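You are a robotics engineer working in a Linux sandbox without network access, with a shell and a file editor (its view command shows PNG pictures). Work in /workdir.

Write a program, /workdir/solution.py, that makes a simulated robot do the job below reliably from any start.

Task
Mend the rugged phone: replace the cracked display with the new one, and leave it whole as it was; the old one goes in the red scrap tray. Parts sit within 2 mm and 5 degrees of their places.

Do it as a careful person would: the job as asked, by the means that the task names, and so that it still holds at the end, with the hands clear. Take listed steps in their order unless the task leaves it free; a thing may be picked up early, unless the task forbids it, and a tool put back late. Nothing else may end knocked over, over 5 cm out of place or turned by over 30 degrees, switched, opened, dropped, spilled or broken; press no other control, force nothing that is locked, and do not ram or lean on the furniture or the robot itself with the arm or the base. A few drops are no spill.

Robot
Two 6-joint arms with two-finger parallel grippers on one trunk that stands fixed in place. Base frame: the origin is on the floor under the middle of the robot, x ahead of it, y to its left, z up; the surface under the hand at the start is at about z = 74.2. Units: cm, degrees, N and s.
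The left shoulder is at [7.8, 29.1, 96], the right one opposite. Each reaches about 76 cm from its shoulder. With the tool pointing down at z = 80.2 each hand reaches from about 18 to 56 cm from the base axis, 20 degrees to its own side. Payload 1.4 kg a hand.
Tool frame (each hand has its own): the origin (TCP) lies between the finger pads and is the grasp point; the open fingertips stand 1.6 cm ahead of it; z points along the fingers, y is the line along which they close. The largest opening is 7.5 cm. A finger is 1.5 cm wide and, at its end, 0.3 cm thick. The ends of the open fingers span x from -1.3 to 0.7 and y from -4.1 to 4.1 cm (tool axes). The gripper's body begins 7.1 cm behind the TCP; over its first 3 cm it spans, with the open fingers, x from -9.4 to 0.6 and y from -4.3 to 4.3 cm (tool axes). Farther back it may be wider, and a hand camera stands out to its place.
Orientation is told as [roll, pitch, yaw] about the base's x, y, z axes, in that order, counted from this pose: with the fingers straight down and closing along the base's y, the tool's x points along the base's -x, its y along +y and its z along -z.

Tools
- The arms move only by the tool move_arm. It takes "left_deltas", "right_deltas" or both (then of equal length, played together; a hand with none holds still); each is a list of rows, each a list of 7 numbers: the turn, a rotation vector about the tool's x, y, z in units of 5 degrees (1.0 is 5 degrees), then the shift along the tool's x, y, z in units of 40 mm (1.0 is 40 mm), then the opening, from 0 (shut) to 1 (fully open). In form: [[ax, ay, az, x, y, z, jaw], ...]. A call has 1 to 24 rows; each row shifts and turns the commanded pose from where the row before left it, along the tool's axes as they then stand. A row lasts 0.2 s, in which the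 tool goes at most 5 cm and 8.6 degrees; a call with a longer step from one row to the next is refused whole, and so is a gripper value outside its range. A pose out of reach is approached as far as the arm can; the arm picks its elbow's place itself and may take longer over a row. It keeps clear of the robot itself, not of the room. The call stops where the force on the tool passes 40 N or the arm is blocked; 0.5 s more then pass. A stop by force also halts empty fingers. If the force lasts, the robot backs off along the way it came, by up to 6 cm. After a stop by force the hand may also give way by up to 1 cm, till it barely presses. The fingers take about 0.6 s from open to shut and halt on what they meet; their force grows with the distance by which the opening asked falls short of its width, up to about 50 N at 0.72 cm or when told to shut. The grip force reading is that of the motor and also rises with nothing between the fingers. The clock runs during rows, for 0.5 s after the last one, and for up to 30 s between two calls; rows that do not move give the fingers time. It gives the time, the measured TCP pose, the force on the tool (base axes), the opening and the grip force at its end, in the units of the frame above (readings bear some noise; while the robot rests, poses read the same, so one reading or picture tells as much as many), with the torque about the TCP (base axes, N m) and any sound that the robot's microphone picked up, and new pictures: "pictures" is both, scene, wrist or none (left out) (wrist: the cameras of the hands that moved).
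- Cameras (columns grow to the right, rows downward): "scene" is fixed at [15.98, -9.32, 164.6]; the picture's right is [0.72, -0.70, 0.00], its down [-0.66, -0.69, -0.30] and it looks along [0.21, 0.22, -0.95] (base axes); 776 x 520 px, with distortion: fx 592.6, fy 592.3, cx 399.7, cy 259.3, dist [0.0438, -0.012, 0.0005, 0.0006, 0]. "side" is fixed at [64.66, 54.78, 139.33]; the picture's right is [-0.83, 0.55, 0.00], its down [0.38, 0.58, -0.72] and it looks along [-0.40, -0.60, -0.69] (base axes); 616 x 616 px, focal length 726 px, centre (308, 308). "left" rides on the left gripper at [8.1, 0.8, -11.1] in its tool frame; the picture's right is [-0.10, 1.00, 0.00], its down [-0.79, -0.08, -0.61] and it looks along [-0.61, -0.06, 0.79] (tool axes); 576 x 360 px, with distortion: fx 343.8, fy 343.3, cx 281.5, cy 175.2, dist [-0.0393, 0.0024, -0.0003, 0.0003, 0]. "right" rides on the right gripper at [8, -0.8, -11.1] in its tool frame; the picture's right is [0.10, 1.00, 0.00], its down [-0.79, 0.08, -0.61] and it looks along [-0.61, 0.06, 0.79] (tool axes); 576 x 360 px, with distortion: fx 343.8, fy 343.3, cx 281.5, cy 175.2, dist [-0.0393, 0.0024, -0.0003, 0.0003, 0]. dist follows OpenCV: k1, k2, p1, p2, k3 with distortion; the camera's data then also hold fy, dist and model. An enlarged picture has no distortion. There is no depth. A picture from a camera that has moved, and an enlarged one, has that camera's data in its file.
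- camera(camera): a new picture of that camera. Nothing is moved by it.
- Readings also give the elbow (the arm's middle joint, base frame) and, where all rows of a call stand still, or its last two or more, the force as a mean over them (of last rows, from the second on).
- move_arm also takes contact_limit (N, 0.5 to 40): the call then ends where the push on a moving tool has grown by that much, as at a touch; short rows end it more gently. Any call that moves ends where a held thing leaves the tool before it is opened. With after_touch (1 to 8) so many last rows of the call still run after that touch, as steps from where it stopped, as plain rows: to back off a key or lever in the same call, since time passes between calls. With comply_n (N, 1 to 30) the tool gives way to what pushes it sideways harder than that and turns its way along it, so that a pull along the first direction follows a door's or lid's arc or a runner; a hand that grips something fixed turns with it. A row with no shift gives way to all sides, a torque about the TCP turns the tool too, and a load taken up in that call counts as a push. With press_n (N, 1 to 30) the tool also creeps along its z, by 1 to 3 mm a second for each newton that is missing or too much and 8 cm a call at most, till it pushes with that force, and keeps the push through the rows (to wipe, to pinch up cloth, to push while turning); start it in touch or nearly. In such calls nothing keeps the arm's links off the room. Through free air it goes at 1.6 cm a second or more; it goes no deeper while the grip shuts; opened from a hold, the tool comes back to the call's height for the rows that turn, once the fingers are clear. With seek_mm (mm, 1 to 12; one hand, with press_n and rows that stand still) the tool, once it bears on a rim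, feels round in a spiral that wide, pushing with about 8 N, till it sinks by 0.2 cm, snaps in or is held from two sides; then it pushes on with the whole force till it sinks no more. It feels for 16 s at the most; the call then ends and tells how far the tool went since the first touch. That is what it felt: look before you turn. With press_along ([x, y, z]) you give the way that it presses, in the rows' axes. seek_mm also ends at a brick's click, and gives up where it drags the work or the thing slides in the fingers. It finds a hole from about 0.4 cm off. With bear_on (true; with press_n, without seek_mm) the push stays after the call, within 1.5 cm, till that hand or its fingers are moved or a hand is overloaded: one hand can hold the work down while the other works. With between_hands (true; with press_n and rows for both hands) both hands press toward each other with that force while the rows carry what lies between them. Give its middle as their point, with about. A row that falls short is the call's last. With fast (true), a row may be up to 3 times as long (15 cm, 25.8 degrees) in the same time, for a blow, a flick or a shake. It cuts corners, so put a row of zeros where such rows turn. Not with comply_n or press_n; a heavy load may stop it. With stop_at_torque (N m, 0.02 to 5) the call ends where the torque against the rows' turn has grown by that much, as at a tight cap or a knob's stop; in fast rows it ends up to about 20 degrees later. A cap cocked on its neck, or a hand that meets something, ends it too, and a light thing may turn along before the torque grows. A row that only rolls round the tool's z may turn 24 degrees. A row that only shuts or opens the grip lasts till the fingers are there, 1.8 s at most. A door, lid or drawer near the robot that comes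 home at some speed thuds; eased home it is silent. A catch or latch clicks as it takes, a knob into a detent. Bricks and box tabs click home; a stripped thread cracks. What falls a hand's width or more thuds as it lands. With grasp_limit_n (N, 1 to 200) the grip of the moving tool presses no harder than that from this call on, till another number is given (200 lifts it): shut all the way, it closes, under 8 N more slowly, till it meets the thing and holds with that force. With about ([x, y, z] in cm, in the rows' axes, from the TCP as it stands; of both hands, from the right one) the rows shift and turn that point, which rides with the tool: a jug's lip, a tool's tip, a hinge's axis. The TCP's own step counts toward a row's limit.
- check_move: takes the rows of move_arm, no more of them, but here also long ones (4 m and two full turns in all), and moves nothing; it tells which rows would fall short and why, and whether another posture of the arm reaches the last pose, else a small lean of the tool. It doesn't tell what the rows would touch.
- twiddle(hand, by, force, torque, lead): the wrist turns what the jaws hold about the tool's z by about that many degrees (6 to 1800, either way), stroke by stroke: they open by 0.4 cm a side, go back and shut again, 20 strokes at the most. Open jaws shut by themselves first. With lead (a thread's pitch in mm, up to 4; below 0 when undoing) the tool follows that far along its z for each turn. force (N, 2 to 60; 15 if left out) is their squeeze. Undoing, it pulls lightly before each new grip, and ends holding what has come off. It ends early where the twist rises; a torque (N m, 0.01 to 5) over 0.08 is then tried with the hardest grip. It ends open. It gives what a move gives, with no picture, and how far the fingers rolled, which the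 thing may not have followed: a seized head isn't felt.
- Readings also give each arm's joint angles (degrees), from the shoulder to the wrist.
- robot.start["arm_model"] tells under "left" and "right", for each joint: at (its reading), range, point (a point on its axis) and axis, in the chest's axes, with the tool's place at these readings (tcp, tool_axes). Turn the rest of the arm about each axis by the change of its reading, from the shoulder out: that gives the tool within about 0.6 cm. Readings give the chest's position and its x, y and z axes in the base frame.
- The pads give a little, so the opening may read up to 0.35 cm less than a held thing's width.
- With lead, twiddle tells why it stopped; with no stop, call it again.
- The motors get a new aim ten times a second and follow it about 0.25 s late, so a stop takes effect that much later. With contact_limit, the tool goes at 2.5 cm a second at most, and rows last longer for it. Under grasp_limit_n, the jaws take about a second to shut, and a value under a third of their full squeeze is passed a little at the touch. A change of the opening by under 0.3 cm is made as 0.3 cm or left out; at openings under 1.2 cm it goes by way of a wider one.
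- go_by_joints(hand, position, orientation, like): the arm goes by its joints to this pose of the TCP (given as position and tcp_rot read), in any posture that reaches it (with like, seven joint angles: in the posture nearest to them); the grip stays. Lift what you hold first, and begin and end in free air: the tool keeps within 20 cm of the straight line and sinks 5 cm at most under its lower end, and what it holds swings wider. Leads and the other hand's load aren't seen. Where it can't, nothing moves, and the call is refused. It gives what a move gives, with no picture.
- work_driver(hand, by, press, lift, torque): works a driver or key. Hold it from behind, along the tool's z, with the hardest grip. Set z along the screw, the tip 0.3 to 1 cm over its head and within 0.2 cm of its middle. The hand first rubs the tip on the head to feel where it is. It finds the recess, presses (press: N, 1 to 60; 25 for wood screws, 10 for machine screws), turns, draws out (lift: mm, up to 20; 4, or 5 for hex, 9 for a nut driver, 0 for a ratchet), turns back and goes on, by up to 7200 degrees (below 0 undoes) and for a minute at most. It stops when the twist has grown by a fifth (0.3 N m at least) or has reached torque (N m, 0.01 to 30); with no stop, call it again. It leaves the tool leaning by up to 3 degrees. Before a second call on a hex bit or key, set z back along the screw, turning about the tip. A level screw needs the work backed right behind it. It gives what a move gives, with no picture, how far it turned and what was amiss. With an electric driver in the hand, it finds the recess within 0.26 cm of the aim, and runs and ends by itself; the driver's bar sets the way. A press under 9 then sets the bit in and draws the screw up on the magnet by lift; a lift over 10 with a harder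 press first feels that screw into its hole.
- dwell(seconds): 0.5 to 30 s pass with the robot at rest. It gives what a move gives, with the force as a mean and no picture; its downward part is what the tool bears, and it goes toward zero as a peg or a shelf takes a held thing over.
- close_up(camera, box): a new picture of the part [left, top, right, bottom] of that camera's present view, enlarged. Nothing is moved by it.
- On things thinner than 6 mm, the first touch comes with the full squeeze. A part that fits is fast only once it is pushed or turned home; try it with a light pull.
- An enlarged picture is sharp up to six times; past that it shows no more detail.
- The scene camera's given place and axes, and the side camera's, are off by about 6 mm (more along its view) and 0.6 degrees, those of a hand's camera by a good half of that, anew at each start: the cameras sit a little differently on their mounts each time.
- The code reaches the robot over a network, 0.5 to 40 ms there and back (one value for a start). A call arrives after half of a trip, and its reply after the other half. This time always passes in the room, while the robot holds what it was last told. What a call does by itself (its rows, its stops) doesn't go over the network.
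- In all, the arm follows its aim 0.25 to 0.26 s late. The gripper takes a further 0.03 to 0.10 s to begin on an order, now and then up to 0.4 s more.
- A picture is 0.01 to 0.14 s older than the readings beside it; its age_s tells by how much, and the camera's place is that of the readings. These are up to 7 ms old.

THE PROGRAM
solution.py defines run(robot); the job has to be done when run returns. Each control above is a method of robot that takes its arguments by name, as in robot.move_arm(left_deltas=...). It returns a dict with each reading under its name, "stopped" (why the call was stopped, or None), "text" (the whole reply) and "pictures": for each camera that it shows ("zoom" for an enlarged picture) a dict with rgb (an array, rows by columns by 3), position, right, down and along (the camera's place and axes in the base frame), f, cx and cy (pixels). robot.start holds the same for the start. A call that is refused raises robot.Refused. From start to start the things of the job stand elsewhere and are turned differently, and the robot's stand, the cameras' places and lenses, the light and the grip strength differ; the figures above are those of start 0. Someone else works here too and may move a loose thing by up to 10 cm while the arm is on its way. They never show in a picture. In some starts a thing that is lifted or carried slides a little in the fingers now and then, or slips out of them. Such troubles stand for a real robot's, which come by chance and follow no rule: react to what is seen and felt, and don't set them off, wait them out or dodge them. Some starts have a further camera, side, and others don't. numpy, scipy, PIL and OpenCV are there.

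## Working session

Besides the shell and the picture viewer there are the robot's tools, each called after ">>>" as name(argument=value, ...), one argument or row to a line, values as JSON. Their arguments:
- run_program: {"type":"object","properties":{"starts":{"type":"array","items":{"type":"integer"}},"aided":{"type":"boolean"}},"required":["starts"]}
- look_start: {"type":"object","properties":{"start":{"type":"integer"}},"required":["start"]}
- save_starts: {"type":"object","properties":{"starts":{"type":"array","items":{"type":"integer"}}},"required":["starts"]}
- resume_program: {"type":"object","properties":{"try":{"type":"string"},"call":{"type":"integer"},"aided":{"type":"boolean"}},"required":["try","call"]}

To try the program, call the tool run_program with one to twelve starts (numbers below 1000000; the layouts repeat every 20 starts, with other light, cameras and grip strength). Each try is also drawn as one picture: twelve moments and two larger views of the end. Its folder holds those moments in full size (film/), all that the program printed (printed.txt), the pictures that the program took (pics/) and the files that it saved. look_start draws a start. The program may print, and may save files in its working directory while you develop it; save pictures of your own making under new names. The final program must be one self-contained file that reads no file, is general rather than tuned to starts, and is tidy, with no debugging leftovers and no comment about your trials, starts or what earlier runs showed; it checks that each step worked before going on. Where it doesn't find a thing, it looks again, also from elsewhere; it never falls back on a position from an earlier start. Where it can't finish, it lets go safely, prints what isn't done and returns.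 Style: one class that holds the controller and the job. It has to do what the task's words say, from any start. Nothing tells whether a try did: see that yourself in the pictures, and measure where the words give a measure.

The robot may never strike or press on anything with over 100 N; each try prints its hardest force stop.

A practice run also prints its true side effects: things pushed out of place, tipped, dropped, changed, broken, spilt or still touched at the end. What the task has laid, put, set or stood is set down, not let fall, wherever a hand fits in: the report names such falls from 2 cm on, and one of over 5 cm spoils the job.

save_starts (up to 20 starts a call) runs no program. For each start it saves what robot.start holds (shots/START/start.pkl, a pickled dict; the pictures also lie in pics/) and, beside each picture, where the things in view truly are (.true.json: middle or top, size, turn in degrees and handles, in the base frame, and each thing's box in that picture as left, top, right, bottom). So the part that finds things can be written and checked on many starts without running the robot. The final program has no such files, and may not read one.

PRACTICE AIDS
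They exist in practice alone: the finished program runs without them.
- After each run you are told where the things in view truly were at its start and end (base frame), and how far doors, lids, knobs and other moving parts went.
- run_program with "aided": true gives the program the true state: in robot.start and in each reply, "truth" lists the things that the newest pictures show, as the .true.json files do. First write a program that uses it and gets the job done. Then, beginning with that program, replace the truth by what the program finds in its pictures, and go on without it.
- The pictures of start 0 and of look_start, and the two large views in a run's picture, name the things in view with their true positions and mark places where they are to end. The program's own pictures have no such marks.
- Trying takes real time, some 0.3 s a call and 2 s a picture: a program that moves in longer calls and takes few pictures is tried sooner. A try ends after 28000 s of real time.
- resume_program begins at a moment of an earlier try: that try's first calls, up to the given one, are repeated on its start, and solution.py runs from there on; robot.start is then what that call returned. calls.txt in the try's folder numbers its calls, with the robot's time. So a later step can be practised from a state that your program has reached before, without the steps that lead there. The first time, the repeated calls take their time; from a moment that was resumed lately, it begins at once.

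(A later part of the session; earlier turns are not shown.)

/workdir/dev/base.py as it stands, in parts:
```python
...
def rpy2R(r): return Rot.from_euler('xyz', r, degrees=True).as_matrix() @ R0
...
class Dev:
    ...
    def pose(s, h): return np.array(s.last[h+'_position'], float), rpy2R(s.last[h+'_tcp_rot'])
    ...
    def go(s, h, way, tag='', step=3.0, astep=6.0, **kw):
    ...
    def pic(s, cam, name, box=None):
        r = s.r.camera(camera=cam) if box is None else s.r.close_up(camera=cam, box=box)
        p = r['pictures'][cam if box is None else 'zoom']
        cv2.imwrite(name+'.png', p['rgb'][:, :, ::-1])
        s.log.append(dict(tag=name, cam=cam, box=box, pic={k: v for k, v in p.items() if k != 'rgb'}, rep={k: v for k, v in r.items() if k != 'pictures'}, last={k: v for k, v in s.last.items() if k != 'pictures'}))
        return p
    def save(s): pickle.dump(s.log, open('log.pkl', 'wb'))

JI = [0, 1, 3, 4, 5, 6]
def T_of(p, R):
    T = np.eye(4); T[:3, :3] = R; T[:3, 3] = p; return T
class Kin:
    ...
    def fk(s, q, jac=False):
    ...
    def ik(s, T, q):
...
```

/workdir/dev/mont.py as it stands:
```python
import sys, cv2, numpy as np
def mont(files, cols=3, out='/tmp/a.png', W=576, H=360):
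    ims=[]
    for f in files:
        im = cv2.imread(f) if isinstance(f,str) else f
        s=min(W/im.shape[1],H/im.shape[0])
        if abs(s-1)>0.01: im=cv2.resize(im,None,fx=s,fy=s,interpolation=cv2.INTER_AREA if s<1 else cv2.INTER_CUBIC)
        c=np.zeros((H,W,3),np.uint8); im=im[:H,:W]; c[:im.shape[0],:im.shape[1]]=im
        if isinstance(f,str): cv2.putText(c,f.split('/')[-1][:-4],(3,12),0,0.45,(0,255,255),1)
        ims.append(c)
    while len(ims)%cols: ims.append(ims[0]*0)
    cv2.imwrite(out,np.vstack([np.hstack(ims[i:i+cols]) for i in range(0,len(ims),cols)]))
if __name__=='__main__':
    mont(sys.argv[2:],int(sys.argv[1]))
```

>>> run_program(
  starts=[15],
)

```text
start 15: the program ran to its end; ended at 401 s after 185 calls; force stops 0; side effects: none; picture: runs/005_start15/film.png
truly, at the start (base frame, cm): rugged phone body middle [38.0, 4.5, 76.3], turned -90.0 degrees; new display middle [38.8, 16.9, 75.5], turned -63.0 degrees; phone bezel middle [38.0, 4.5, 77.0], turned -90.0 degrees; orange bumper middle [44.6, 4.5, 77.1], turned -90.0 degrees; grey bumper middle [31.4, 4.5, 77.1], turned -90.0 degrees; cracked display middle [38.0, 4.5, 76.8], turned -90.0 degrees; scrap top [38.0, -18.0, 74.6], turned -90.0 degrees; red scrap tray middle [38.0, -18.0, 75.4], turned -90.0 degrees; purple cloth middle [36.8, -43.2, 75.5], its own corners [[40.0, -36.5, 74.2], [33.7, -41.9, 74.1], [31.2, -53.6, 74.1], [47.6, -42.1, 74.1]], 25% lying open; screen rest middle [38.8, 16.9, 74.7], turned -66.0 degrees; leaflet middle [69.7, 0.6, 87.5], turned -88.0 degrees
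truly, at the end (base frame, cm): rugged phone body middle [38.0, 4.5, 76.3], turned -90.0 degrees; new display middle [38.8, 16.9, 75.5], turned -63.0 degrees; phone bezel middle [38.0, 4.5, 77.0], turned -90.0 degrees; orange bumper middle [44.6, 4.5, 77.1], turned -90.0 degrees; grey bumper middle [31.4, 4.5, 77.1], turned -90.0 degrees; cracked display middle [38.0, 4.5, 76.8], turned -90.0 degrees; scrap top [38.0, -18.0, 74.6], turned -90.0 degrees; screen rest middle [38.8, 16.9, 74.7], turned -66.0 degrees; red scrap tray middle [38.0, -18.0, 75.4], turned -90.0 degrees; leaflet middle [69.7, 0.6, 87.5], turned -88.0 degrees; purple cloth middle [36.8, -43.2, 75.5], its own corners [[40.0, -36.5, 74.2], [33.7, -41.9, 74.1], [31.2, -53.6, 74.1], [47.6, -42.1, 74.1]], 25% lying open
above      t=4.1 cmd=[38.   4.5 84. ] got=[37.76, 4.91, 85.09] e=[-0.24  0.41  1.09] er=[ 0.   0.6 -0.3] F=[1.5, 0.3, 0.5] w=7.49 g=0.0 q=[34.7, 42.4, 0.0, 76.0, 62.0, 89.7, 34.4]
```

```bash
cd /workdir; cat > dev/plot.py <<'E'
import cv2, numpy as np
COL=[(200,0,0),(0,140,0),(0,0,220),(0,150,200),(200,0,200),(120,120,0),(0,0,0)]
def panel(series,title='',W=500,H=300,lines=True):
    im=np.full((H,W,3),255,np.uint8)
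    X=np.concatenate([np.asarray(s[0],float) for s in series]);Y=np.concatenate([np.asarray(s[1],float) for s in series])
    x0,x1,y0,y1=X.min(),X.max()+1e-9,Y.min(),Y.max()+1e-9
    f=lambda x,y:(int(45+(x-x0)/(x1-x0)*(W-55)),int(H-20-(y-y0)/(y1-y0)*(H-40)))
    for t in np.linspace(0,1,5):
        y=y0+t*(y1-y0);cv2.line(im,f(x0,y),f(x1,y),(225,)*3);cv2.putText(im,f'{y:.2f}',(0,f(x0,y)[1]+4),0,.35,(0,0,0))
        x=x0+t*(x1-x0);cv2.line(im,f(x,y0),f(x,y1),(225,)*3);cv2.putText(im,f'{x:.2f}',(f(x,y0)[0]-15,H-5),0,.35,(0,0,0))
    for k,s in enumerate(series):
        P=[f(a,b) for a,b in zip(s[0],s[1])]
        for i,p in enumerate(P):
            cv2.circle(im,p,2,COL[k%7],-1)
            if lines and i: cv2.line(im,P[i-1],p,COL[k%7],1)
    cv2.putText(im,title,(50,12),0,.45,(0,0,0))
    return im
def grid(ps,cols=3,out='/tmp/a.png'):
    while len(ps)%cols: ps.append(ps[0]*0+255)
    cv2.imwrite(out,np.vstack([np.hstack(ps[i:i+cols]) for i in range(0,len(ps),cols)]))
E
python3 - <<'E'
import sys; sys.path.insert(0,'dev')
from plot import *; import pickle
np.set_printoptions(precision=2,suppress=True,linewidth=150)
D=pickle.load(open('runs/005_start15/data.pkl','rb'))
S=[d for d in D if d['tag']=='stair']
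grid([panel([([d['dqs'][-1][j] for d in S],[d['q'][j] for d in S])],f'j{j}',H=250) for j in range(6)])
for tag in ['dith1_2.0','dith1_1.5','dith2_2.0','dith2_1.5','zero']:
    E=np.array([d['q']-d['dqs'][-1] for d in D if d['tag']==tag]); print(tag,'mean',E.mean(0),'sd',E.std(0))
    E=np.array([np.array(d['rep']['left_position']) for d in D if d['tag']==tag])
    if tag=='zero': print(E.std(0))
prev=None
for d in D:
    if d['tag']=='pulse': print(d['dqs'][0][0].round(1),(d['q']-prev)*np.array([1,-1,1,-1,1,1.]))
    prev=d['q']
E
```

```text
dith1_2.0 mean [ 0.02  0.29  0.37 -0.07 -0.01  0.05] sd [0.06 0.38 0.27 0.13 0.11 0.09]
dith1_1.5 mean [ 0.05 -0.24  0.31 -0.17 -0.02  0.03] sd [0.09 0.36 0.28 0.14 0.15 0.12]
dith2_2.0 mean [ 0.03  0.12  0.3  -0.21 -0.05 -0.08] sd [0.03 0.15 0.3  0.15 0.07 0.06]
dith2_1.5 mean [ 0.08  0.31  0.38 -0.12 -0.05  0.02] sd [0.08 0.29 0.28 0.15 0.08 0.11]
zero mean [ 0.17 -0.11  0.83 -0.46  0.26  0.38] sd [0.06 0.06 0.31 0.19 0.13 0.15]
[0.05 0.08 0.09]
0.6 [ 0. -0.  0. -0.  0.  0.]
0.6 [ 0. -0.  0. -0.  0.  0.]
0.6 [ 0.01  0.02  0.03  0.01 -0.    0.01]
-0.6 [-0.07 -0.03 -0.05 -0.02 -0.    0.03]
-0.6 [-0.03  0.06  0.09  0.08 -0.08 -0.03]
-0.6 [ 0. -0.  0. -0.  0.  0.]
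0.8 [ 0.01 -0.01 -0.01  0.14 -0.02  0.01]
0.8 [ 0.01  0.02  0.03  0.01 -0.    0.01]
0.8 [-0.01 -0.01 -0.04 -0.03  0.   -0.01]
-0.8 [-0.05 -0.01 -0.05 -0.03 -0.    0.05]
-0.8 [ 0.03 -0.   -0.01 -0.    0.   -0.07]
-0.8 [-0.03 -0.01 -0.03 -0.01 -0.    0.07]
1.0 [ 0.09 -0.03 -0.06 -0.03  0.   -0.01]
1.0 [ 0.02  0.01  0.01  0.   -0.    0.02]
1.0 [ 0. -0.  0. -0.  0.  0.]
-1.0 [-0.02 -0.03 -0.04 -0.09 -0.06 -0.02]
-1.0 [-0.04 -0.03 -0.01 -0.12  0.02 -0.04]
-1.0 [-0.1  -0.06 -0.14 -0.09  0.   -0.  ]
1.2 [0.06 0.14 0.21 0.29 0.03 0.06]
1.2 [ 0.02 -0.05 -0.08 -0.09  0.08  0.12]
1.2 [ 0.03 -0.02 -0.    0.01 -0.    0.03]
-1.2 [-0.24 -0.01 -0.05 -0.06 -0.14 -0.14]
-1.2 [ 0.07  0.06  0.08 -0.06 -0.06 -0.03]
-1.2 [ 0.02 -0.05 -0.04 -0.13  0.02  0.02]
1.4 [0.17 0.07 0.06 0.15 0.12 0.17]
1.4 [ 0.07 -0.05 -0.09 -0.1   0.08  0.17]
1.4 [-0.05 -0.02  0.08  0.1   0.    0.05]
-1.4 [-0.21  0.06  0.11  0.02 -0.14 -0.21]
-1.4 [-0.03 -0.07 -0.13 -0.14 -0.06 -0.23]
-1.4 [ 0.02  0.03 -0.04 -0.07 -0.    0.02]
1.6 [0.02 0.05 0.2  0.45 0.09 0.12]
1.6 [0.02 0.03 0.06 0.02 0.   0.12]
1.6 [ 0.04  0.07  0.08  0.09  0.06 -0.06]
-1.6 [-0.2  -0.02 -0.41 -0.57 -0.25 -0.2 ]
-1.6 [ 0.01 -0.01 -0.02 -0.01  0.   -0.09]
-1.6 [-0.02  0.01 -0.01 -0.1  -0.06 -0.02]
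1.8 [0.37 0.14 0.24 0.37 0.31 0.37]
1.8 [ 0.08 -0.03  0.26  0.17  0.16  0.28]
1.8 [-0.05  0.02  0.03  0.07 -0.08 -0.05]
-1.8 [-0.32 -0.06 -0.28 -0.33 -0.19 -0.32]
-1.8 [-0.04  0.04  0.06  0.06 -0.22 -0.24]
-1.8 [ 0.04 -0.04 -0.06 -0.08  0.08  0.04]
2.0 [0.57 0.05 0.16 0.34 0.53 0.47]
2.0 [-0.02 -0.04  0.03  0.06 -0.    0.08]
2.0 [0.03 0.05 0.07 0.1  0.06 0.03]
-2.0 [-0.56  0.01 -0.33 -0.3  -0.58 -0.56]
-2.0 [ 0.03 -0.01 -0.02 -0.09 -0.06 -0.07]
-2.0 [-0.04 -0.07 -0.1  -0.11 -0.05 -0.24]
```

View /tmp/a.png

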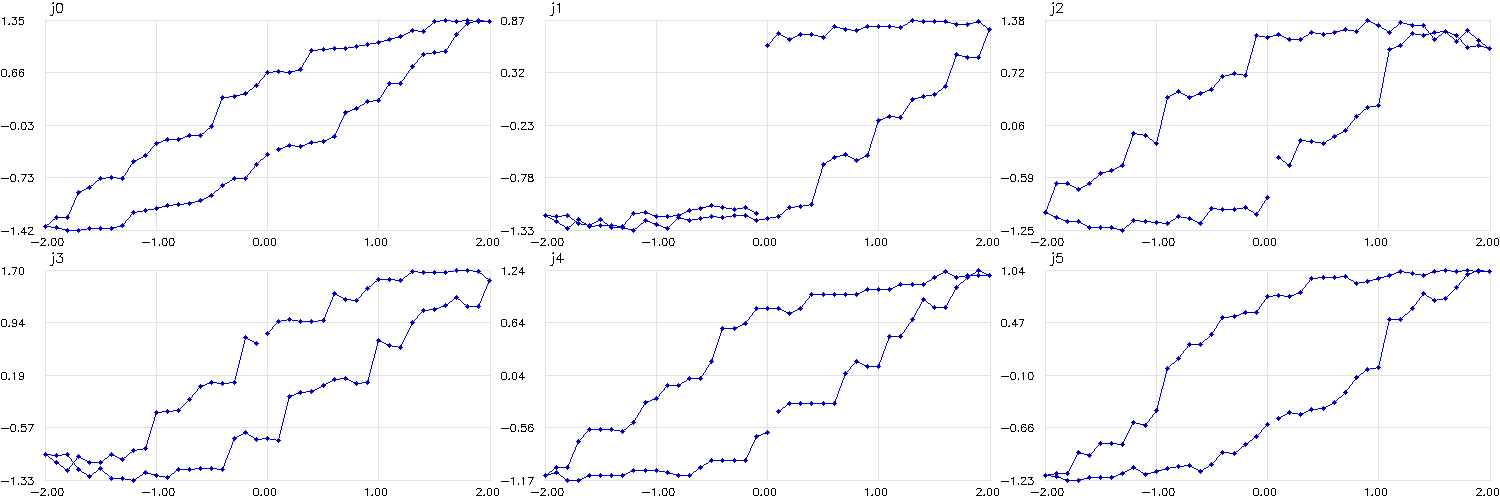

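```bash
cd /workdir; python3 - <<'E'
import sys; sys.path.insert(0,'dev')
from plot import *; from base import *
np.set_printoptions(precision=2,suppress=True,linewidth=150)
D=pickle.load(open('runs/005_start15/data.pkl','rb'))
K=Kin(pickle.load(open('shots/15/start.pkl','rb')),'left')
S=[d for d in D if d['tag']=='stair']
for d in D:
    J=K.fk(d['q0'],True)[1].copy(); J[:3]*=180/np.pi/100
    d['tau']=J.T@np.r_[d['rep']['left_ft_force'],d['rep']['left_ft_torque']]
grid([panel([([d['dqs'][-1][j] for d in S],[d['qr'][j] for d in S])],f'j{j}',H=250) for j in range(6)]+[panel([([d['dqs'][-1][j]-d['qr'][j] for d in D],[d['tau'][j] for d in D])],f'tau j{j}',H=250,lines=False) for j in range(6)])
for tag in ['dith1_2.0','dith1_1.5','dith2_2.0','dith2_1.5','zero']:
    E=np.array([d['qr']-d['dqs'][-1] for d in D if d['tag']==tag]); print(tag,'mean',E.mean(0),'sd',E.std(0))
    E=np.array([np.array(d['rep']['left_position'])-K.fk(d['q0']+d['dqs'][-1])[:3,3] for d in D if d['tag']==tag]); print('   pos',E.mean(0),E.std(0))
E
```

```text
dith1_2.0 mean [ 0.02  0.31  0.37 -0.09 -0.01  0.04] sd [0.07 0.39 0.25 0.11 0.1  0.08]
   pos [-0.2   0.12 -0.33] [0.15 0.13 0.33]
dith1_1.5 mean [ 0.06 -0.2   0.23 -0.13  0.01  0.04] sd [0.09 0.33 0.3  0.13 0.16 0.14]
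   pos [-0.06 -0.01  0.04] [0.15 0.13 0.26]
dith2_2.0 mean [ 0.02  0.14  0.29 -0.21 -0.05 -0.06] sd [0.04 0.16 0.31 0.13 0.08 0.1 ]
   pos [-0.11  0.04 -0.2 ] [0.12 0.08 0.13]
dith2_1.5 mean [ 0.08  0.32  0.36 -0.13 -0.05  0.02] sd [0.09 0.3  0.25 0.13 0.09 0.09]
   pos [-0.22  0.07 -0.35] [0.11 0.09 0.23]
zero mean [ 0.16 -0.09  0.82 -0.46  0.28  0.38] sd [0.05 0.07 0.31 0.19 0.13 0.12]
   pos [-0.22  0.07 -0.27] [0.05 0.08 0.09]
```

View /tmp/a.png

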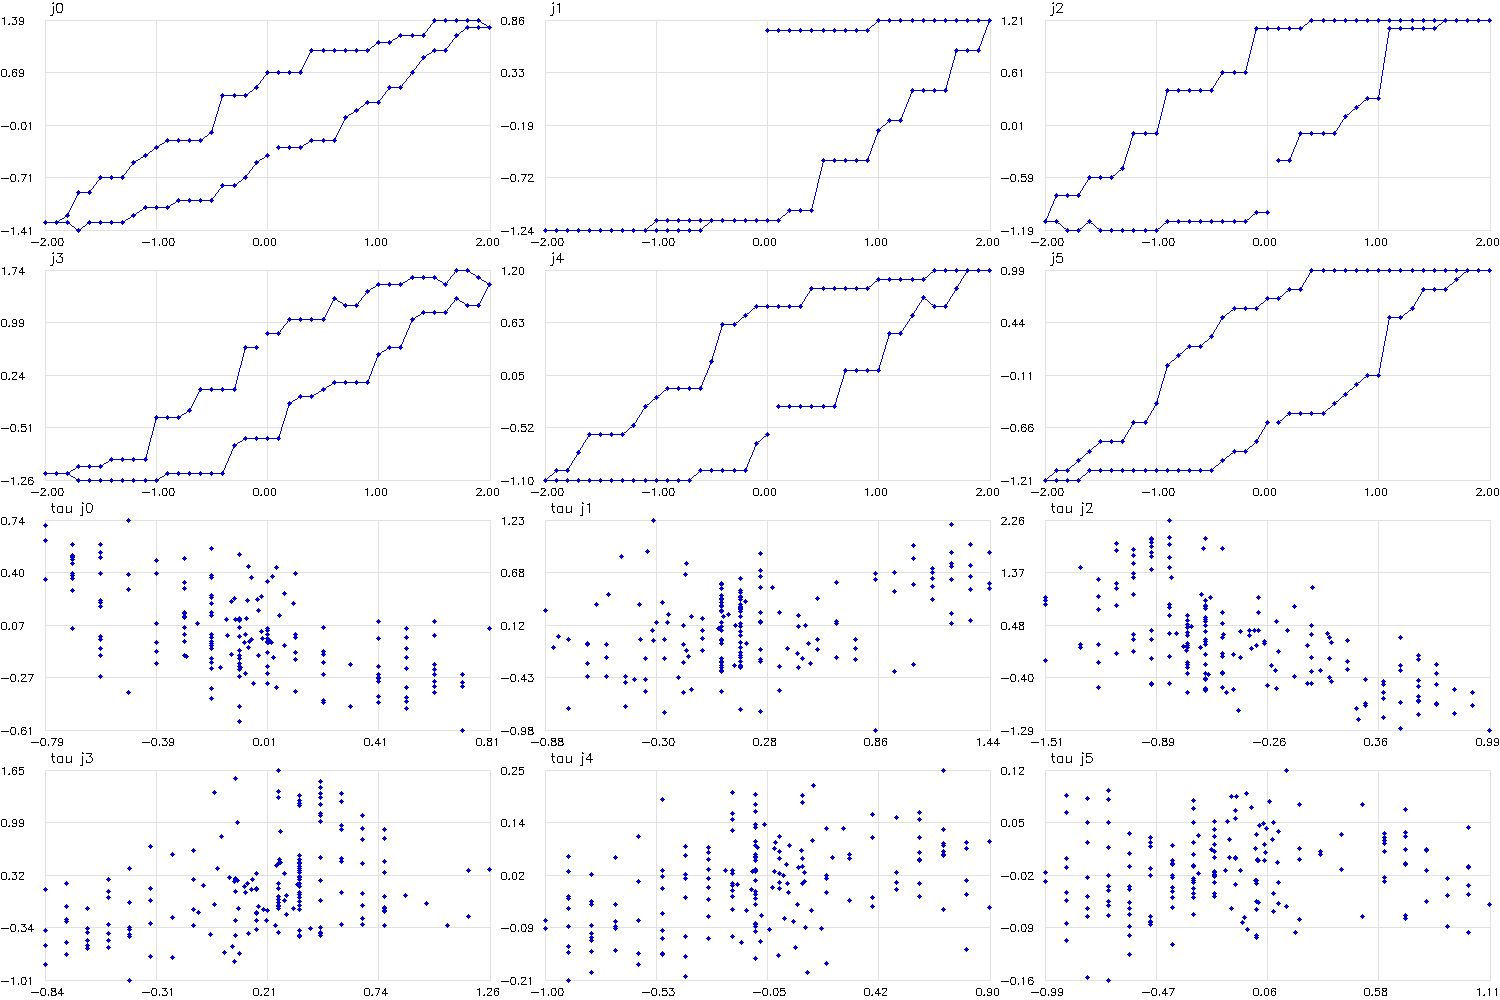

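```bash
cd /workdir; cat dev/base.py > solution.py; cat >> solution.py <<'E'
def run(robot):
    d = Dev(robot); K = Kin(robot.start,'left'); h='left'
    d.go('left', [([38,4.5,90],rpy2R([0,0,0]),None),([38,4.5,84],None,None)], 'above')
    q0 = K.ik(T_of(*d.cmd[h]), np.array(d.last['left_joint angles'])[JI])
    T0=K.fk(q0)
    data=[]
    def send(Ts, tag):
        rows=d.rows(h,[(T[:3,3],T[:3,:3],None) for T in Ts],5,8.5)
        rows=[[0.]*6+[r[6]] if max(map(abs,r[:6]))<1e-9 else r for r in rows]
        d.last=robot.move_arm(left_deltas=rows)
        data.append(dict(tag=tag,Ts=np.array(Ts),rep={k:v for k,v in d.last.items() if k not in('pictures','truth')},q0=q0))
    one=np.array([1,-1.4,1.4,-1,1,1.])
    def zero():
        am=np.linspace(1.8,0.4,11)
        send([K.fk(q0+one*am[k]*(-1)**k) for k in range(11) for _ in range(2)]+[T0,T0],'zero')
    u=np.array([0.82,-0.574,0])
    zero(); x=0
    for k in [1]*8+[-1]*16+[1]*8:
        x+=k*0.04
        send([T_of(T0[:3,3]+u*x,T0[:3,:3])]*16,'rad')
    zero(); x=0
    for k in [1]*8+[-1]*16+[1]*8:
        x+=k*0.05
        send([T_of(T0[:3,3],Rot.from_rotvec([0.574*x,0.82*x,0],degrees=True).as_matrix()@T0[:3,:3])]*16,'rot')
    zero()
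    for i in range(10): send([T0]*16,'still')
    for i in range(16):
        sg=(-1)**i; a=[0.25,0.5][i//8]
        send([T_of(T0[:3,3]+u*a*sg,T0[:3,:3])]+[T0]*16,'detour')
    pickle.dump(data,open('data.pkl','wb'))
E
```

```text
(no output)
```

>>> run_program(
  starts=[15],
)

```text
start 15: the program ran to its end; ended at 357 s after 94 calls; force stops 0; side effects: none; picture: runs/006_start15/film.png
truly, at the start (base frame, cm): rugged phone body middle [38.0, 4.5, 76.3], turned -90.0 degrees; new display middle [38.8, 16.9, 75.5], turned -63.0 degrees; phone bezel middle [38.0, 4.5, 77.0], turned -90.0 degrees; orange bumper middle [44.6, 4.5, 77.1], turned -90.0 degrees; grey bumper middle [31.4, 4.5, 77.1], turned -90.0 degrees; cracked display middle [38.0, 4.5, 76.8], turned -90.0 degrees; scrap top [38.0, -18.0, 74.6], turned -90.0 degrees; red scrap tray middle [38.0, -18.0, 75.4], turned -90.0 degrees; purple cloth middle [36.8, -43.2, 75.5], its own corners [[40.0, -36.5, 74.2], [33.7, -41.9, 74.1], [31.2, -53.6, 74.1], [47.6, -42.1, 74.1]], 25% lying open; screen rest middle [38.8, 16.9, 74.7], turned -66.0 degrees; leaflet middle [69.7, 0.6, 87.5], turned -88.0 degrees
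truly, at the end (base frame, cm): rugged phone body middle [38.0, 4.5, 76.3], turned -90.0 degrees; new display middle [38.8, 16.9, 75.5], turned -63.0 degrees; phone bezel middle [38.0, 4.5, 77.0], turned -90.0 degrees; orange bumper middle [44.6, 4.5, 77.1], turned -90.0 degrees; grey bumper middle [31.4, 4.5, 77.1], turned -90.0 degrees; cracked display middle [38.0, 4.5, 76.8], turned -90.0 degrees; scrap top [38.0, -18.0, 74.6], turned -90.0 degrees; screen rest middle [38.8, 16.9, 74.7], turned -66.0 degrees; red scrap tray middle [38.0, -18.0, 75.4], turned -90.0 degrees; leaflet middle [69.7, 0.6, 87.5], turned -88.0 degrees; purple cloth middle [36.8, -43.2, 75.5], its own corners [[40.0, -36.5, 74.2], [33.7, -41.9, 74.1], [31.2, -53.6, 74.1], [47.6, -42.1, 74.1]], 25% lying open
above      t=4.2 cmd=[38.   4.5 84. ] got=[37.96, 4.72, 84.98] e=[-0.04  0.22  0.98] er=[-0.4  0.  -0.3] F=[2.2, -0.2, 1.2] w=7.49 g=0.0 q=[34.7, 42.5, 0.0, 76.1, 61.2, 89.7, 34.5]
```

```bash
cd /workdir; python3 - <<'E'
import sys; sys.path.insert(0,'dev')
from plot import *; from base import *; import glob
np.set_printoptions(precision=2,suppress=True,linewidth=150)
D=pickle.load(open(sorted(glob.glob('runs/*/data.pkl'))[-1],'rb'))
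u=np.array([0.82,-0.574,0])
ps=[]
for tag in ['rad','rot','still','detour']:
    S=[d for d in D if d['tag']==tag]
    n=np.arange(len(S))
    ps.append(panel([(n,[np.dot(d['rep']['left_mean force'],u) for d in S]),(n,[d['rep']['left_mean force'][2] for d in S])],tag+' F rad, z',W=400,H=250))
for tag in ['rad','rot','still','detour']:
    S=[d for d in D if d['tag']==tag]
    n=np.arange(len(S))
    ps.append(panel([(n,[np.dot(d['rep']['left_position']-np.array([38,4.5,84]),u) for d in S]),(n,[d['rep']['left_position'][2]-84 for d in S])],tag+' pos rad, z',W=400,H=250))
grid(ps,4)
E
```

```text
(no output)
```

View /tmp/a.png

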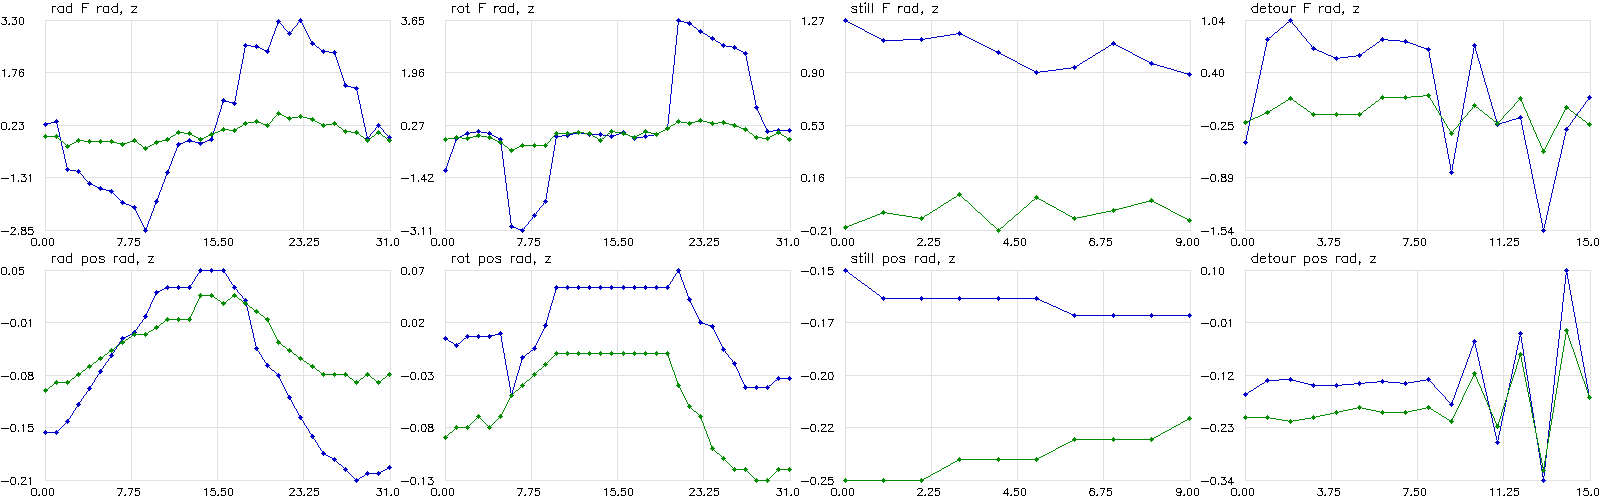

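```bash
cd /workdir; cat >> dev/base.py <<'E'

def project(p, X):
    d = np.atleast_2d(X)-p['position']
    z = d @ p['along']; x = d @ p['right']/z; y = d @ p['down']/z
    if 'dist' in p:
        k1, k2, p1, p2, k3 = p['dist']; r = x*x+y*y; g = 1+r*(k1+r*(k2+r*k3))
        x, y = x*g+2*p1*x*y+p2*(r+2*x*x), y*g+p1*(r+2*y*y)+2*p2*x*y
    return np.c_[p['cx']+p['f']*x, p['cy']+p.get('fy', p['f'])*y]
E
cat dev/base.py > solution.py; cat >> solution.py <<'E'
def run(robot):
    d = Dev(robot); h='left'
    still=[(None,None,None)]*5
    d.go('right', [([28,-38,97],None,None)], 'away')
    side=robot.start['pictures']['side']
    P=np.array([36,22,92.])
    y=side['position']-P; y/=np.linalg.norm(y)
    z=np.array([0,0,-1.]); z-=y*(z@y); z/=np.linalg.norm(z)
    R=np.c_[np.cross(y,z),y,z]
    d.go(h, [(P,R,None)]+still, 'show')
    c=project(side,d.pose(h)[0])[0]
    d.pic('side','f0',[int(c[0]-150),int(c[1]-150),int(c[0]+150),int(c[1]+150)])
    d.pic('side','f1',[int(c[0]-60),int(c[1]-60),int(c[0]+60),int(c[1]+60)])
    d.go(h, [(None,None,0.)]+still, 'show')
    d.pic('side','f2',[int(c[0]-52),int(c[1]-52),int(c[0]+52),int(c[1]+52)])
    d.go(h, [(None,None,1.)]+still, 'show')
    C=np.array([38,4.5,76.5])
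    views=[([0,0,0],22),([0,0,0],17),([0,25,0],20),([0,-15,0],20),([0,0,45],20),([0,0,75],20),([0,0,-45],20),([0,0,-90],20),([0,0,-130],20)]
    for i,(rpy,dist) in enumerate(views):
        R=rpy2R(rpy)
        ray=np.array([-0.61,-0.06,0.79])+0.3*np.array([0.79,0.08,0.61]); ray/=np.linalg.norm(ray)
        cam=C-R@ray*(dist+5)
        d.go(h, [(cam-R@[8.1,0.8,-11.1],R,None)]+still, f'v{i}')
        d.pic(h,f'v{i}'); d.pic(h,f'v{i}z',[120,0,440,200])
    d.save()
E
```

```text
(no output)
```

>>> run_program(
  starts=[15],
)

```text
start 15: the program ran to its end; ended at 39 s after 35 calls; force stops 0; side effects: none; picture: runs/007_start15/film.png
truly, at the start (base frame, cm): rugged phone body middle [38.0, 4.5, 76.3], turned -90.0 degrees; new display middle [38.8, 16.9, 75.5], turned -63.0 degrees; phone bezel middle [38.0, 4.5, 77.0], turned -90.0 degrees; orange bumper middle [44.6, 4.5, 77.1], turned -90.0 degrees; grey bumper middle [31.4, 4.5, 77.1], turned -90.0 degrees; cracked display middle [38.0, 4.5, 76.8], turned -90.0 degrees; scrap top [38.0, -18.0, 74.6], turned -90.0 degrees; red scrap tray middle [38.0, -18.0, 75.4], turned -90.0 degrees; purple cloth middle [36.8, -43.2, 75.5], its own corners [[40.0, -36.5, 74.2], [33.7, -41.9, 74.1], [31.2, -53.6, 74.1], [47.6, -42.1, 74.1]], 25% lying open; screen rest middle [38.8, 16.9, 74.7], turned -66.0 degrees; leaflet middle [69.7, 0.6, 87.5], turned -88.0 degrees
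truly, at the end (base frame, cm): rugged phone body middle [38.0, 4.5, 76.3], turned -90.0 degrees; new display middle [38.8, 16.9, 75.5], turned -63.0 degrees; phone bezel middle [38.0, 4.5, 77.0], turned -90.0 degrees; orange bumper middle [44.6, 4.5, 77.1], turned -90.0 degrees; grey bumper middle [31.4, 4.5, 77.1], turned -90.0 degrees; cracked display middle [38.0, 4.5, 76.8], turned -90.0 degrees; scrap top [38.0, -18.0, 74.6], turned -90.0 degrees; purple cloth middle [36.8, -43.2, 75.5], its own corners [[40.0, -36.5, 74.2], [33.7, -41.9, 74.1], [31.2, -53.6, 74.1], [47.6, -42.1, 74.1]], 25% lying open; red scrap tray middle [38.0, -18.0, 75.4], turned -90.0 degrees; leaflet middle [69.7, 0.6, 87.5], turned -88.0 degrees
away       t=2.4 cmd=[ 28. -38.  97.] got=[27.97, -38.0, 96.82] e=[-0.03  0.   -0.18] er=[-0.7 -0.1 -1.9] F=[-2.8, 0.7, -0.9] w=7.49 g=0.0 q=[-16.5, 0.2, 0.0, 107.0, 72.0, 90.9, -15.4] 
show       t=6.2 cmd=[36. 22. 92.] got=[35.5, 22.5, 91.85] e=[-0.5   0.5  -0.15] er=[-0.5  1.5  0.1] F=[-2.0, 3.0, -0.6] w=7.49 g=0.0 q=[40.3, 20.8, 0.0, 111.5, 53.7, 145.1, 6.4] 
show       t=8.4 cmd=[36. 22. 92.] got=[35.68, 22.39, 91.86] e=[-0.32  0.39 -0.14] er=[-0.5  1.1  0.2] F=[-2.1, 3.7, -0.7] w=0.0 g=37.9 q=[40.3, 21.2, 0.0, 111.0, 53.8, 145.3, 6.7] 
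show       t=10.9 cmd=[36. 22. 92.] got=[35.67, 22.45, 91.87] e=[-0.33  0.45 -0.13] er=[-0.6  1.1  0.3] F=[0.0, 0.3, 0.3] w=7.49 g=0.0 q=[40.2, 21.2, 0.0, 111.0, 53.8, 145.3, 6.7] 
v0         t=14.8 cmd=[36.44  4.63 90.6 ] got=[35.85, 4.93, 91.02] e=[-0.59  0.3   0.42] er=[ 0.6 -0.  -1. ] F=[-3.9, 3.0, -1.3] w=7.49 g=0.1 q=[36.5, 36.0, 0.0, 73.0, 71.3, 90.5, 35.5] 
v1         t=16.8 cmd=[38.23  4.46 85.93] got=[38.09, 4.34, 86.65] e=[-0.14 -0.12  0.72] er=[ 0.1 -0.7  0.1] F=[-0.7, 0.0, 1.1] w=7.49 g=0.1 q=[35.3, 42.0, 0.0, 73.0, 64.6, 90.5, 35.4] 
v2         t=17.9 cmd=[42.4   4.56 87.94] got=[40.58, 4.39, 87.09] e=[-1.82 -0.17 -0.85] er=[  0.  -15.6   0.3] F=[-7.1, 4.1, -1.6] w=7.49 g=0.1 q=[31.6, 59.1, 0.0, 43.3, 85.5, 85.1, 31.5] 
v3         t=20.9 cmd=[34.02  4.56 88.09] got=[32.0, 4.6, 84.51] e=[-2.02  0.04 -3.58] er=[  0.7 -11.7  -0.2] F=[3.4, -1.9, -0.9] w=7.49 g=0.1 q=[48.7, 17.6, 0.0, 116.6, 27.8, 110.2, 45.2] 
v4         t=24.0 cmd=[37.36  3.95 88.73] got=[34.75, 3.99, 86.65] e=[-2.61  0.04 -2.08] er=[  0.  -13.9  -1. ] F=[-3.1, 2.2, 0.2] w=7.49 g=0.2 q=[39.5, 21.0, 0.0, 105.7, 42.5, 98.8, 82.6] 
v5         t=26.5 cmd=[37.72  3.7  88.73] got=[35.39, 3.79, 85.89] e=[-2.33  0.09 -2.84] er=[  1.2 -12.4  -0.7] F=[2.1, -2.9, -0.2] w=7.49 g=0.1 q=[39.6, 20.2, 0.0, 109.4, 41.4, 98.7, 113.1] 
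v6         t=32.8 cmd=[37.45  5.14 88.73] got=[35.13, 5.29, 86.8] e=[-2.32  0.15 -1.93] er=[ -0.9 -13.4   1.4] F=[-1.9, 1.7, -0.1] w=7.49 g=0.1 q=[44.1, 27.9, 0.0, 95.0, 46.8, 98.8, -0.2] 
v7         t=35.9 cmd=[38.06  5.34 88.73] got=[35.96, 5.18, 86.89] e=[-2.1  -0.16 -1.84] er=[ -0.9 -12.8   1.4] F=[1.7, -0.6, 0.7] w=7.49 g=0.1 q=[47.7, 28.0, 0.0, 96.2, 46.6, 98.9, -41.6] 
v8         t=38.8 cmd=[38.59  5.11 88.73] got=[36.3, 5.2, 85.93] e=[-2.29  0.09 -2.8 ] er=[  0.4 -11.7   1.3] F=[2.8, -2.9, -0.8] w=7.49 g=0.0 q=[49.5, 26.0, 0.0, 103.0, 43.8, 99.2, -79.8]
```

```bash
cd /workdir; cd $(ls -d runs/* | tail -1); python3 ../../dev/mont.py 3 f0.png f1.png f2.png v?z.png
```

```text
(no output)
```

View /tmp/a.png

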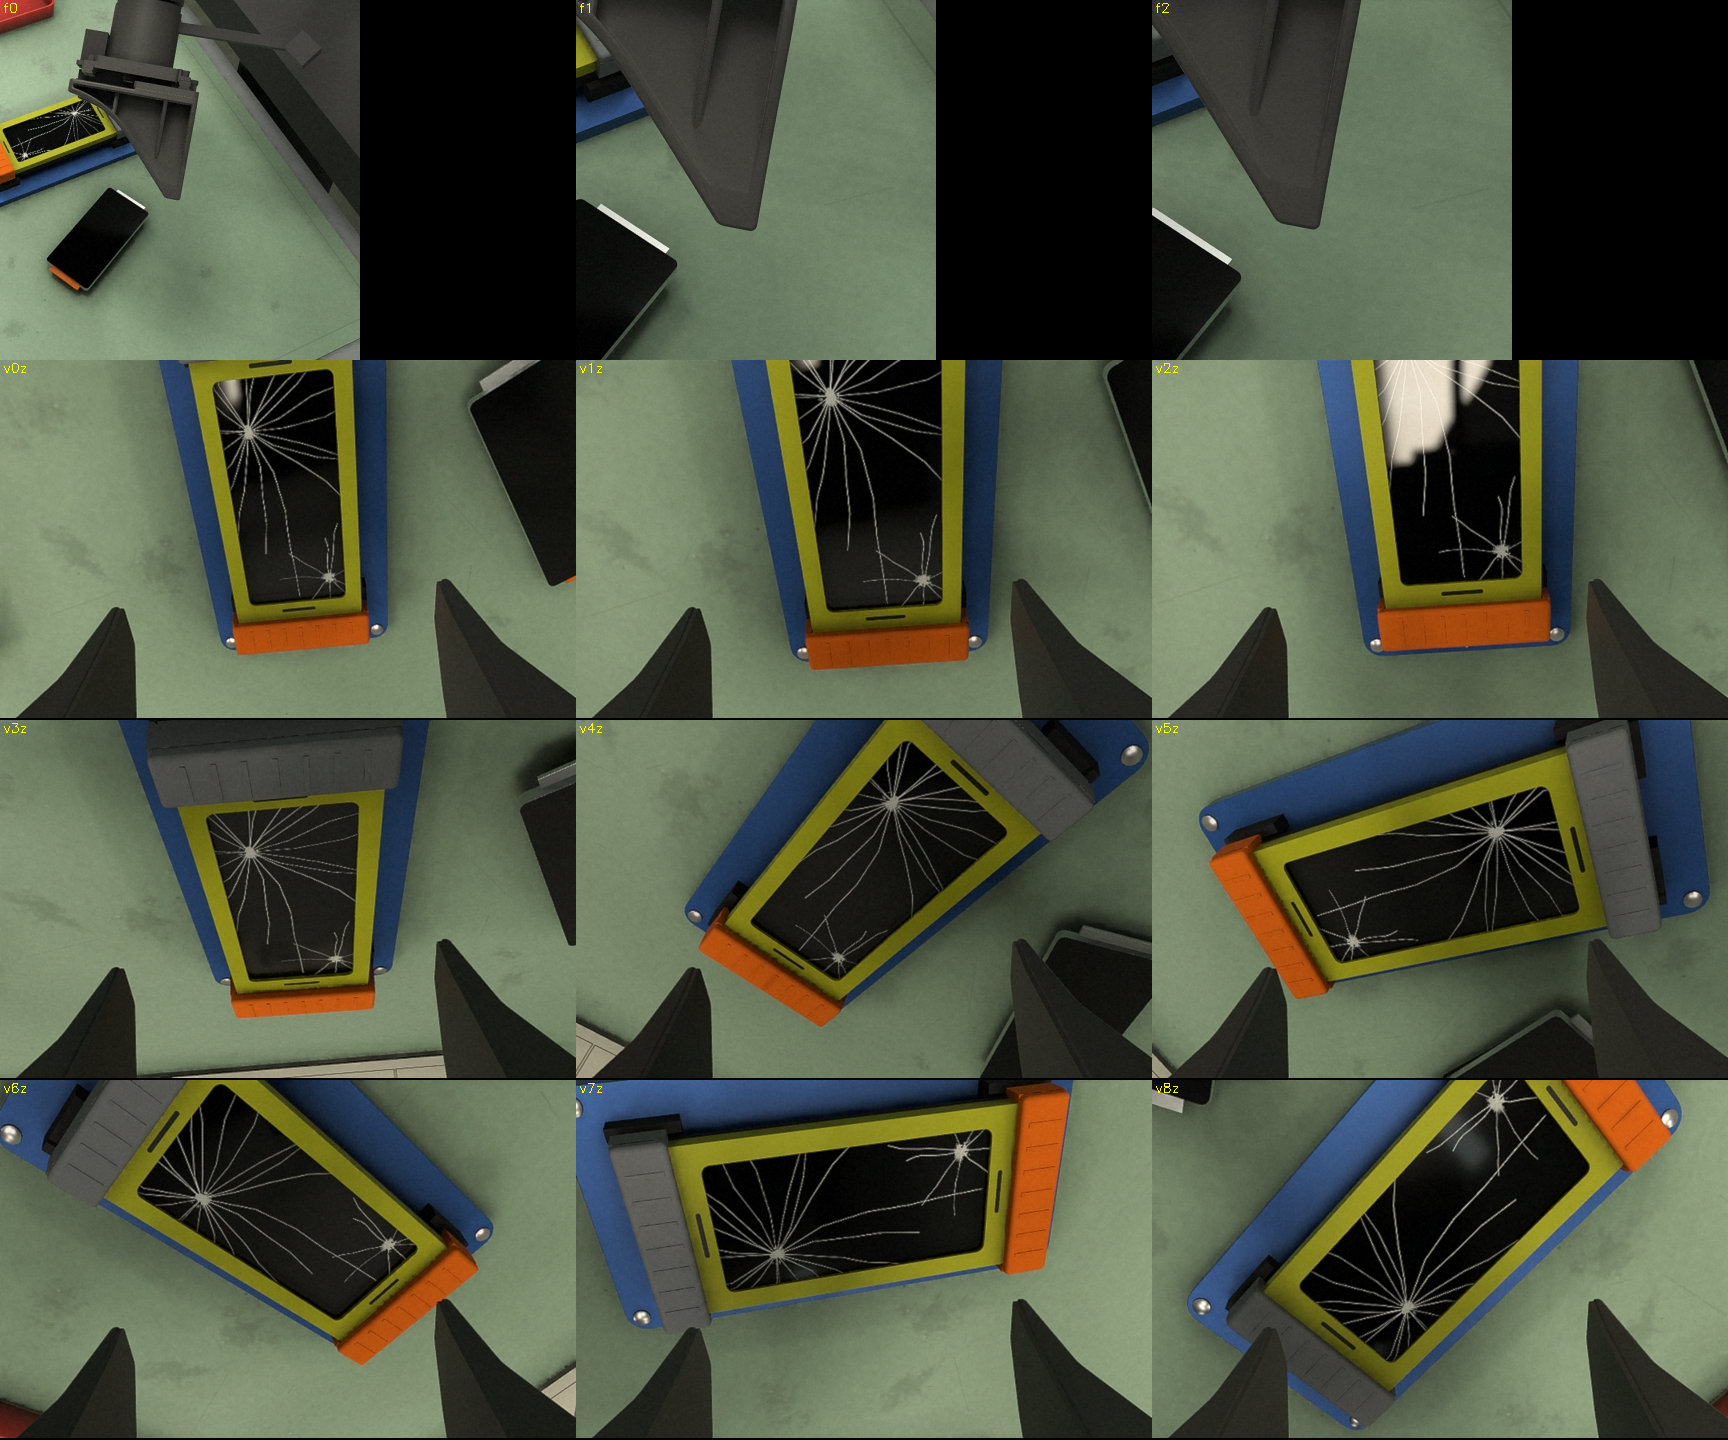

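```bash
cd /workdir; python3 - <<'E'
import sys; sys.path.insert(0,'dev')
from base import *
import json
np.set_printoptions(precision=2,suppress=True,linewidth=150)
def back(p,uv,z):
    uv=np.atleast_2d(uv).astype(float)
    d=p['along']+np.outer((uv[:,0]-p['cx'])/p['f'],p['right'])+np.outer((uv[:,1]-p['cy'])/p['f'],p['down'])
    return p['position']+d*((z-p['position'][2])/d[:,2])[:,None]
p={k:np.array(v) for k,v in json.load(open('runs/002_start15/pics/007_zoom.json')).items()}
S=back(p,[[307,45],[153,171],[597,353],[441,490]],75.1); print(S,S.mean(0))
c=S.mean(0)
print(back(p,[[228,100]],75.0)-c)
print(back(p,[[329,115],[238,189],[498,297],[408,375]],77.3)-c)
print(back(p,[[307,51],[175,157],[204,188],[333,79],[531,294],[401,404],[432,439],[563,327]],77.9)-c)
print(back(p,[[288,25],[133,170],[440,515],[617,355]],75.0)-c)
# colours over starts
for s in range(0,20,2):
    st=pickle.load(open(f'shots/{s}/start.pkl','rb')); t={a['name']:a for a in json.load(open(f'shots/{s}/pics/000_scene.true.json'))['things']}
    for cam in ['left']:
        im=st['pictures'][cam]['rgb']; hsv=cv2.cvtColor(im,cv2.COLOR_RGB2HSV).astype(int)
        H,Sa,V=hsv[...,0],hsv[...,1],hsv[...,2]
        out=[]
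        for n,m in dict(mat=(H>40)&(H<85)&(Sa>35)&(V>60),blue=(H>100)&(H<120)&(Sa>130)&(V>50),yel=(H>24)&(H<38)&(Sa>150)&(V>60),ora=(H>7)&(H<16)&(Sa>180)&(V>80),red=((H<4)|(H>175))&(Sa>130)&(V>60)).items():
            out.append(f"{n} {np.median(im[m],0).astype(int) if m.sum()>20 else None}")
        print(s,*out)
E
```

```text
[[46.37  0.81 75.1 ]
 [46.24  8.75 75.1 ]
 [29.12  0.6  75.1 ]
 [29.05  8.51 75.1 ]] [37.69  4.67 75.1 ]
[[ 8.97 -0.02 -0.1 ]]
[[ 4.99 -2.21  2.2 ]
 [ 4.95  2.34  2.2 ]
 [-4.93 -2.29  2.2 ]
 [-4.98  2.2   2.2 ]]
[[ 7.41 -3.16  2.8 ]
 [ 7.36  3.42  2.8 ]
 [ 5.63  3.37  2.8 ]
 [ 5.83 -3.17  2.8 ]
 [-5.81 -3.19  2.8 ]
 [-5.8   3.18  2.8 ]
 [-7.56  3.18  2.8 ]
 [-7.57 -3.23  2.8 ]]
[[ 9.9  -3.86 -0.1 ]
 [ 9.14  4.64 -0.1 ]
 [-9.32  4.47 -0.1 ]
 [-9.12 -4.6  -0.1 ]]
0 mat [108 121  95] blue [35 55 84] yel [135 129  33] ora [193  86  21] red [129  49  41]
2 mat [117 134 111] blue [ 41  62 100] yel [149 146  39] ora [210  97  25] red [140  53  48]
4 mat [133 164 145] blue [ 40  70 114] yel [162 173  52] ora [210 104  31] red [154  68  65]
6 mat [107 130 113] blue [35 58 92] yel [143 149  44] ora [194  95  29] red [127  59  56]
8 mat [101 128 115] blue [32 53 90] yel [137 148  44] ora [183  92  28] red [128  57  57]
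10 mat [130 153 133] blue [ 47  74 120] yel [149 150  49] ora [220 106  30] red [167  63  59]
12 mat [128 150 128] blue [ 40  65 101] yel [159 163  44] ora [204 107  34] red [152  53  48]
14 mat [125 140 117] blue [38 58 93] yel [156 151  42] ora [210  95  25] red [145  52  48]
16 mat [104 129 121] blue [32 56 98] yel [148 156  49] ora [202  99  32] red [84 30 28]
18 mat [114 136 120] blue [ 41  65 110] yel [139 142  42] ora [190  90  27] red [148  61  60]
```

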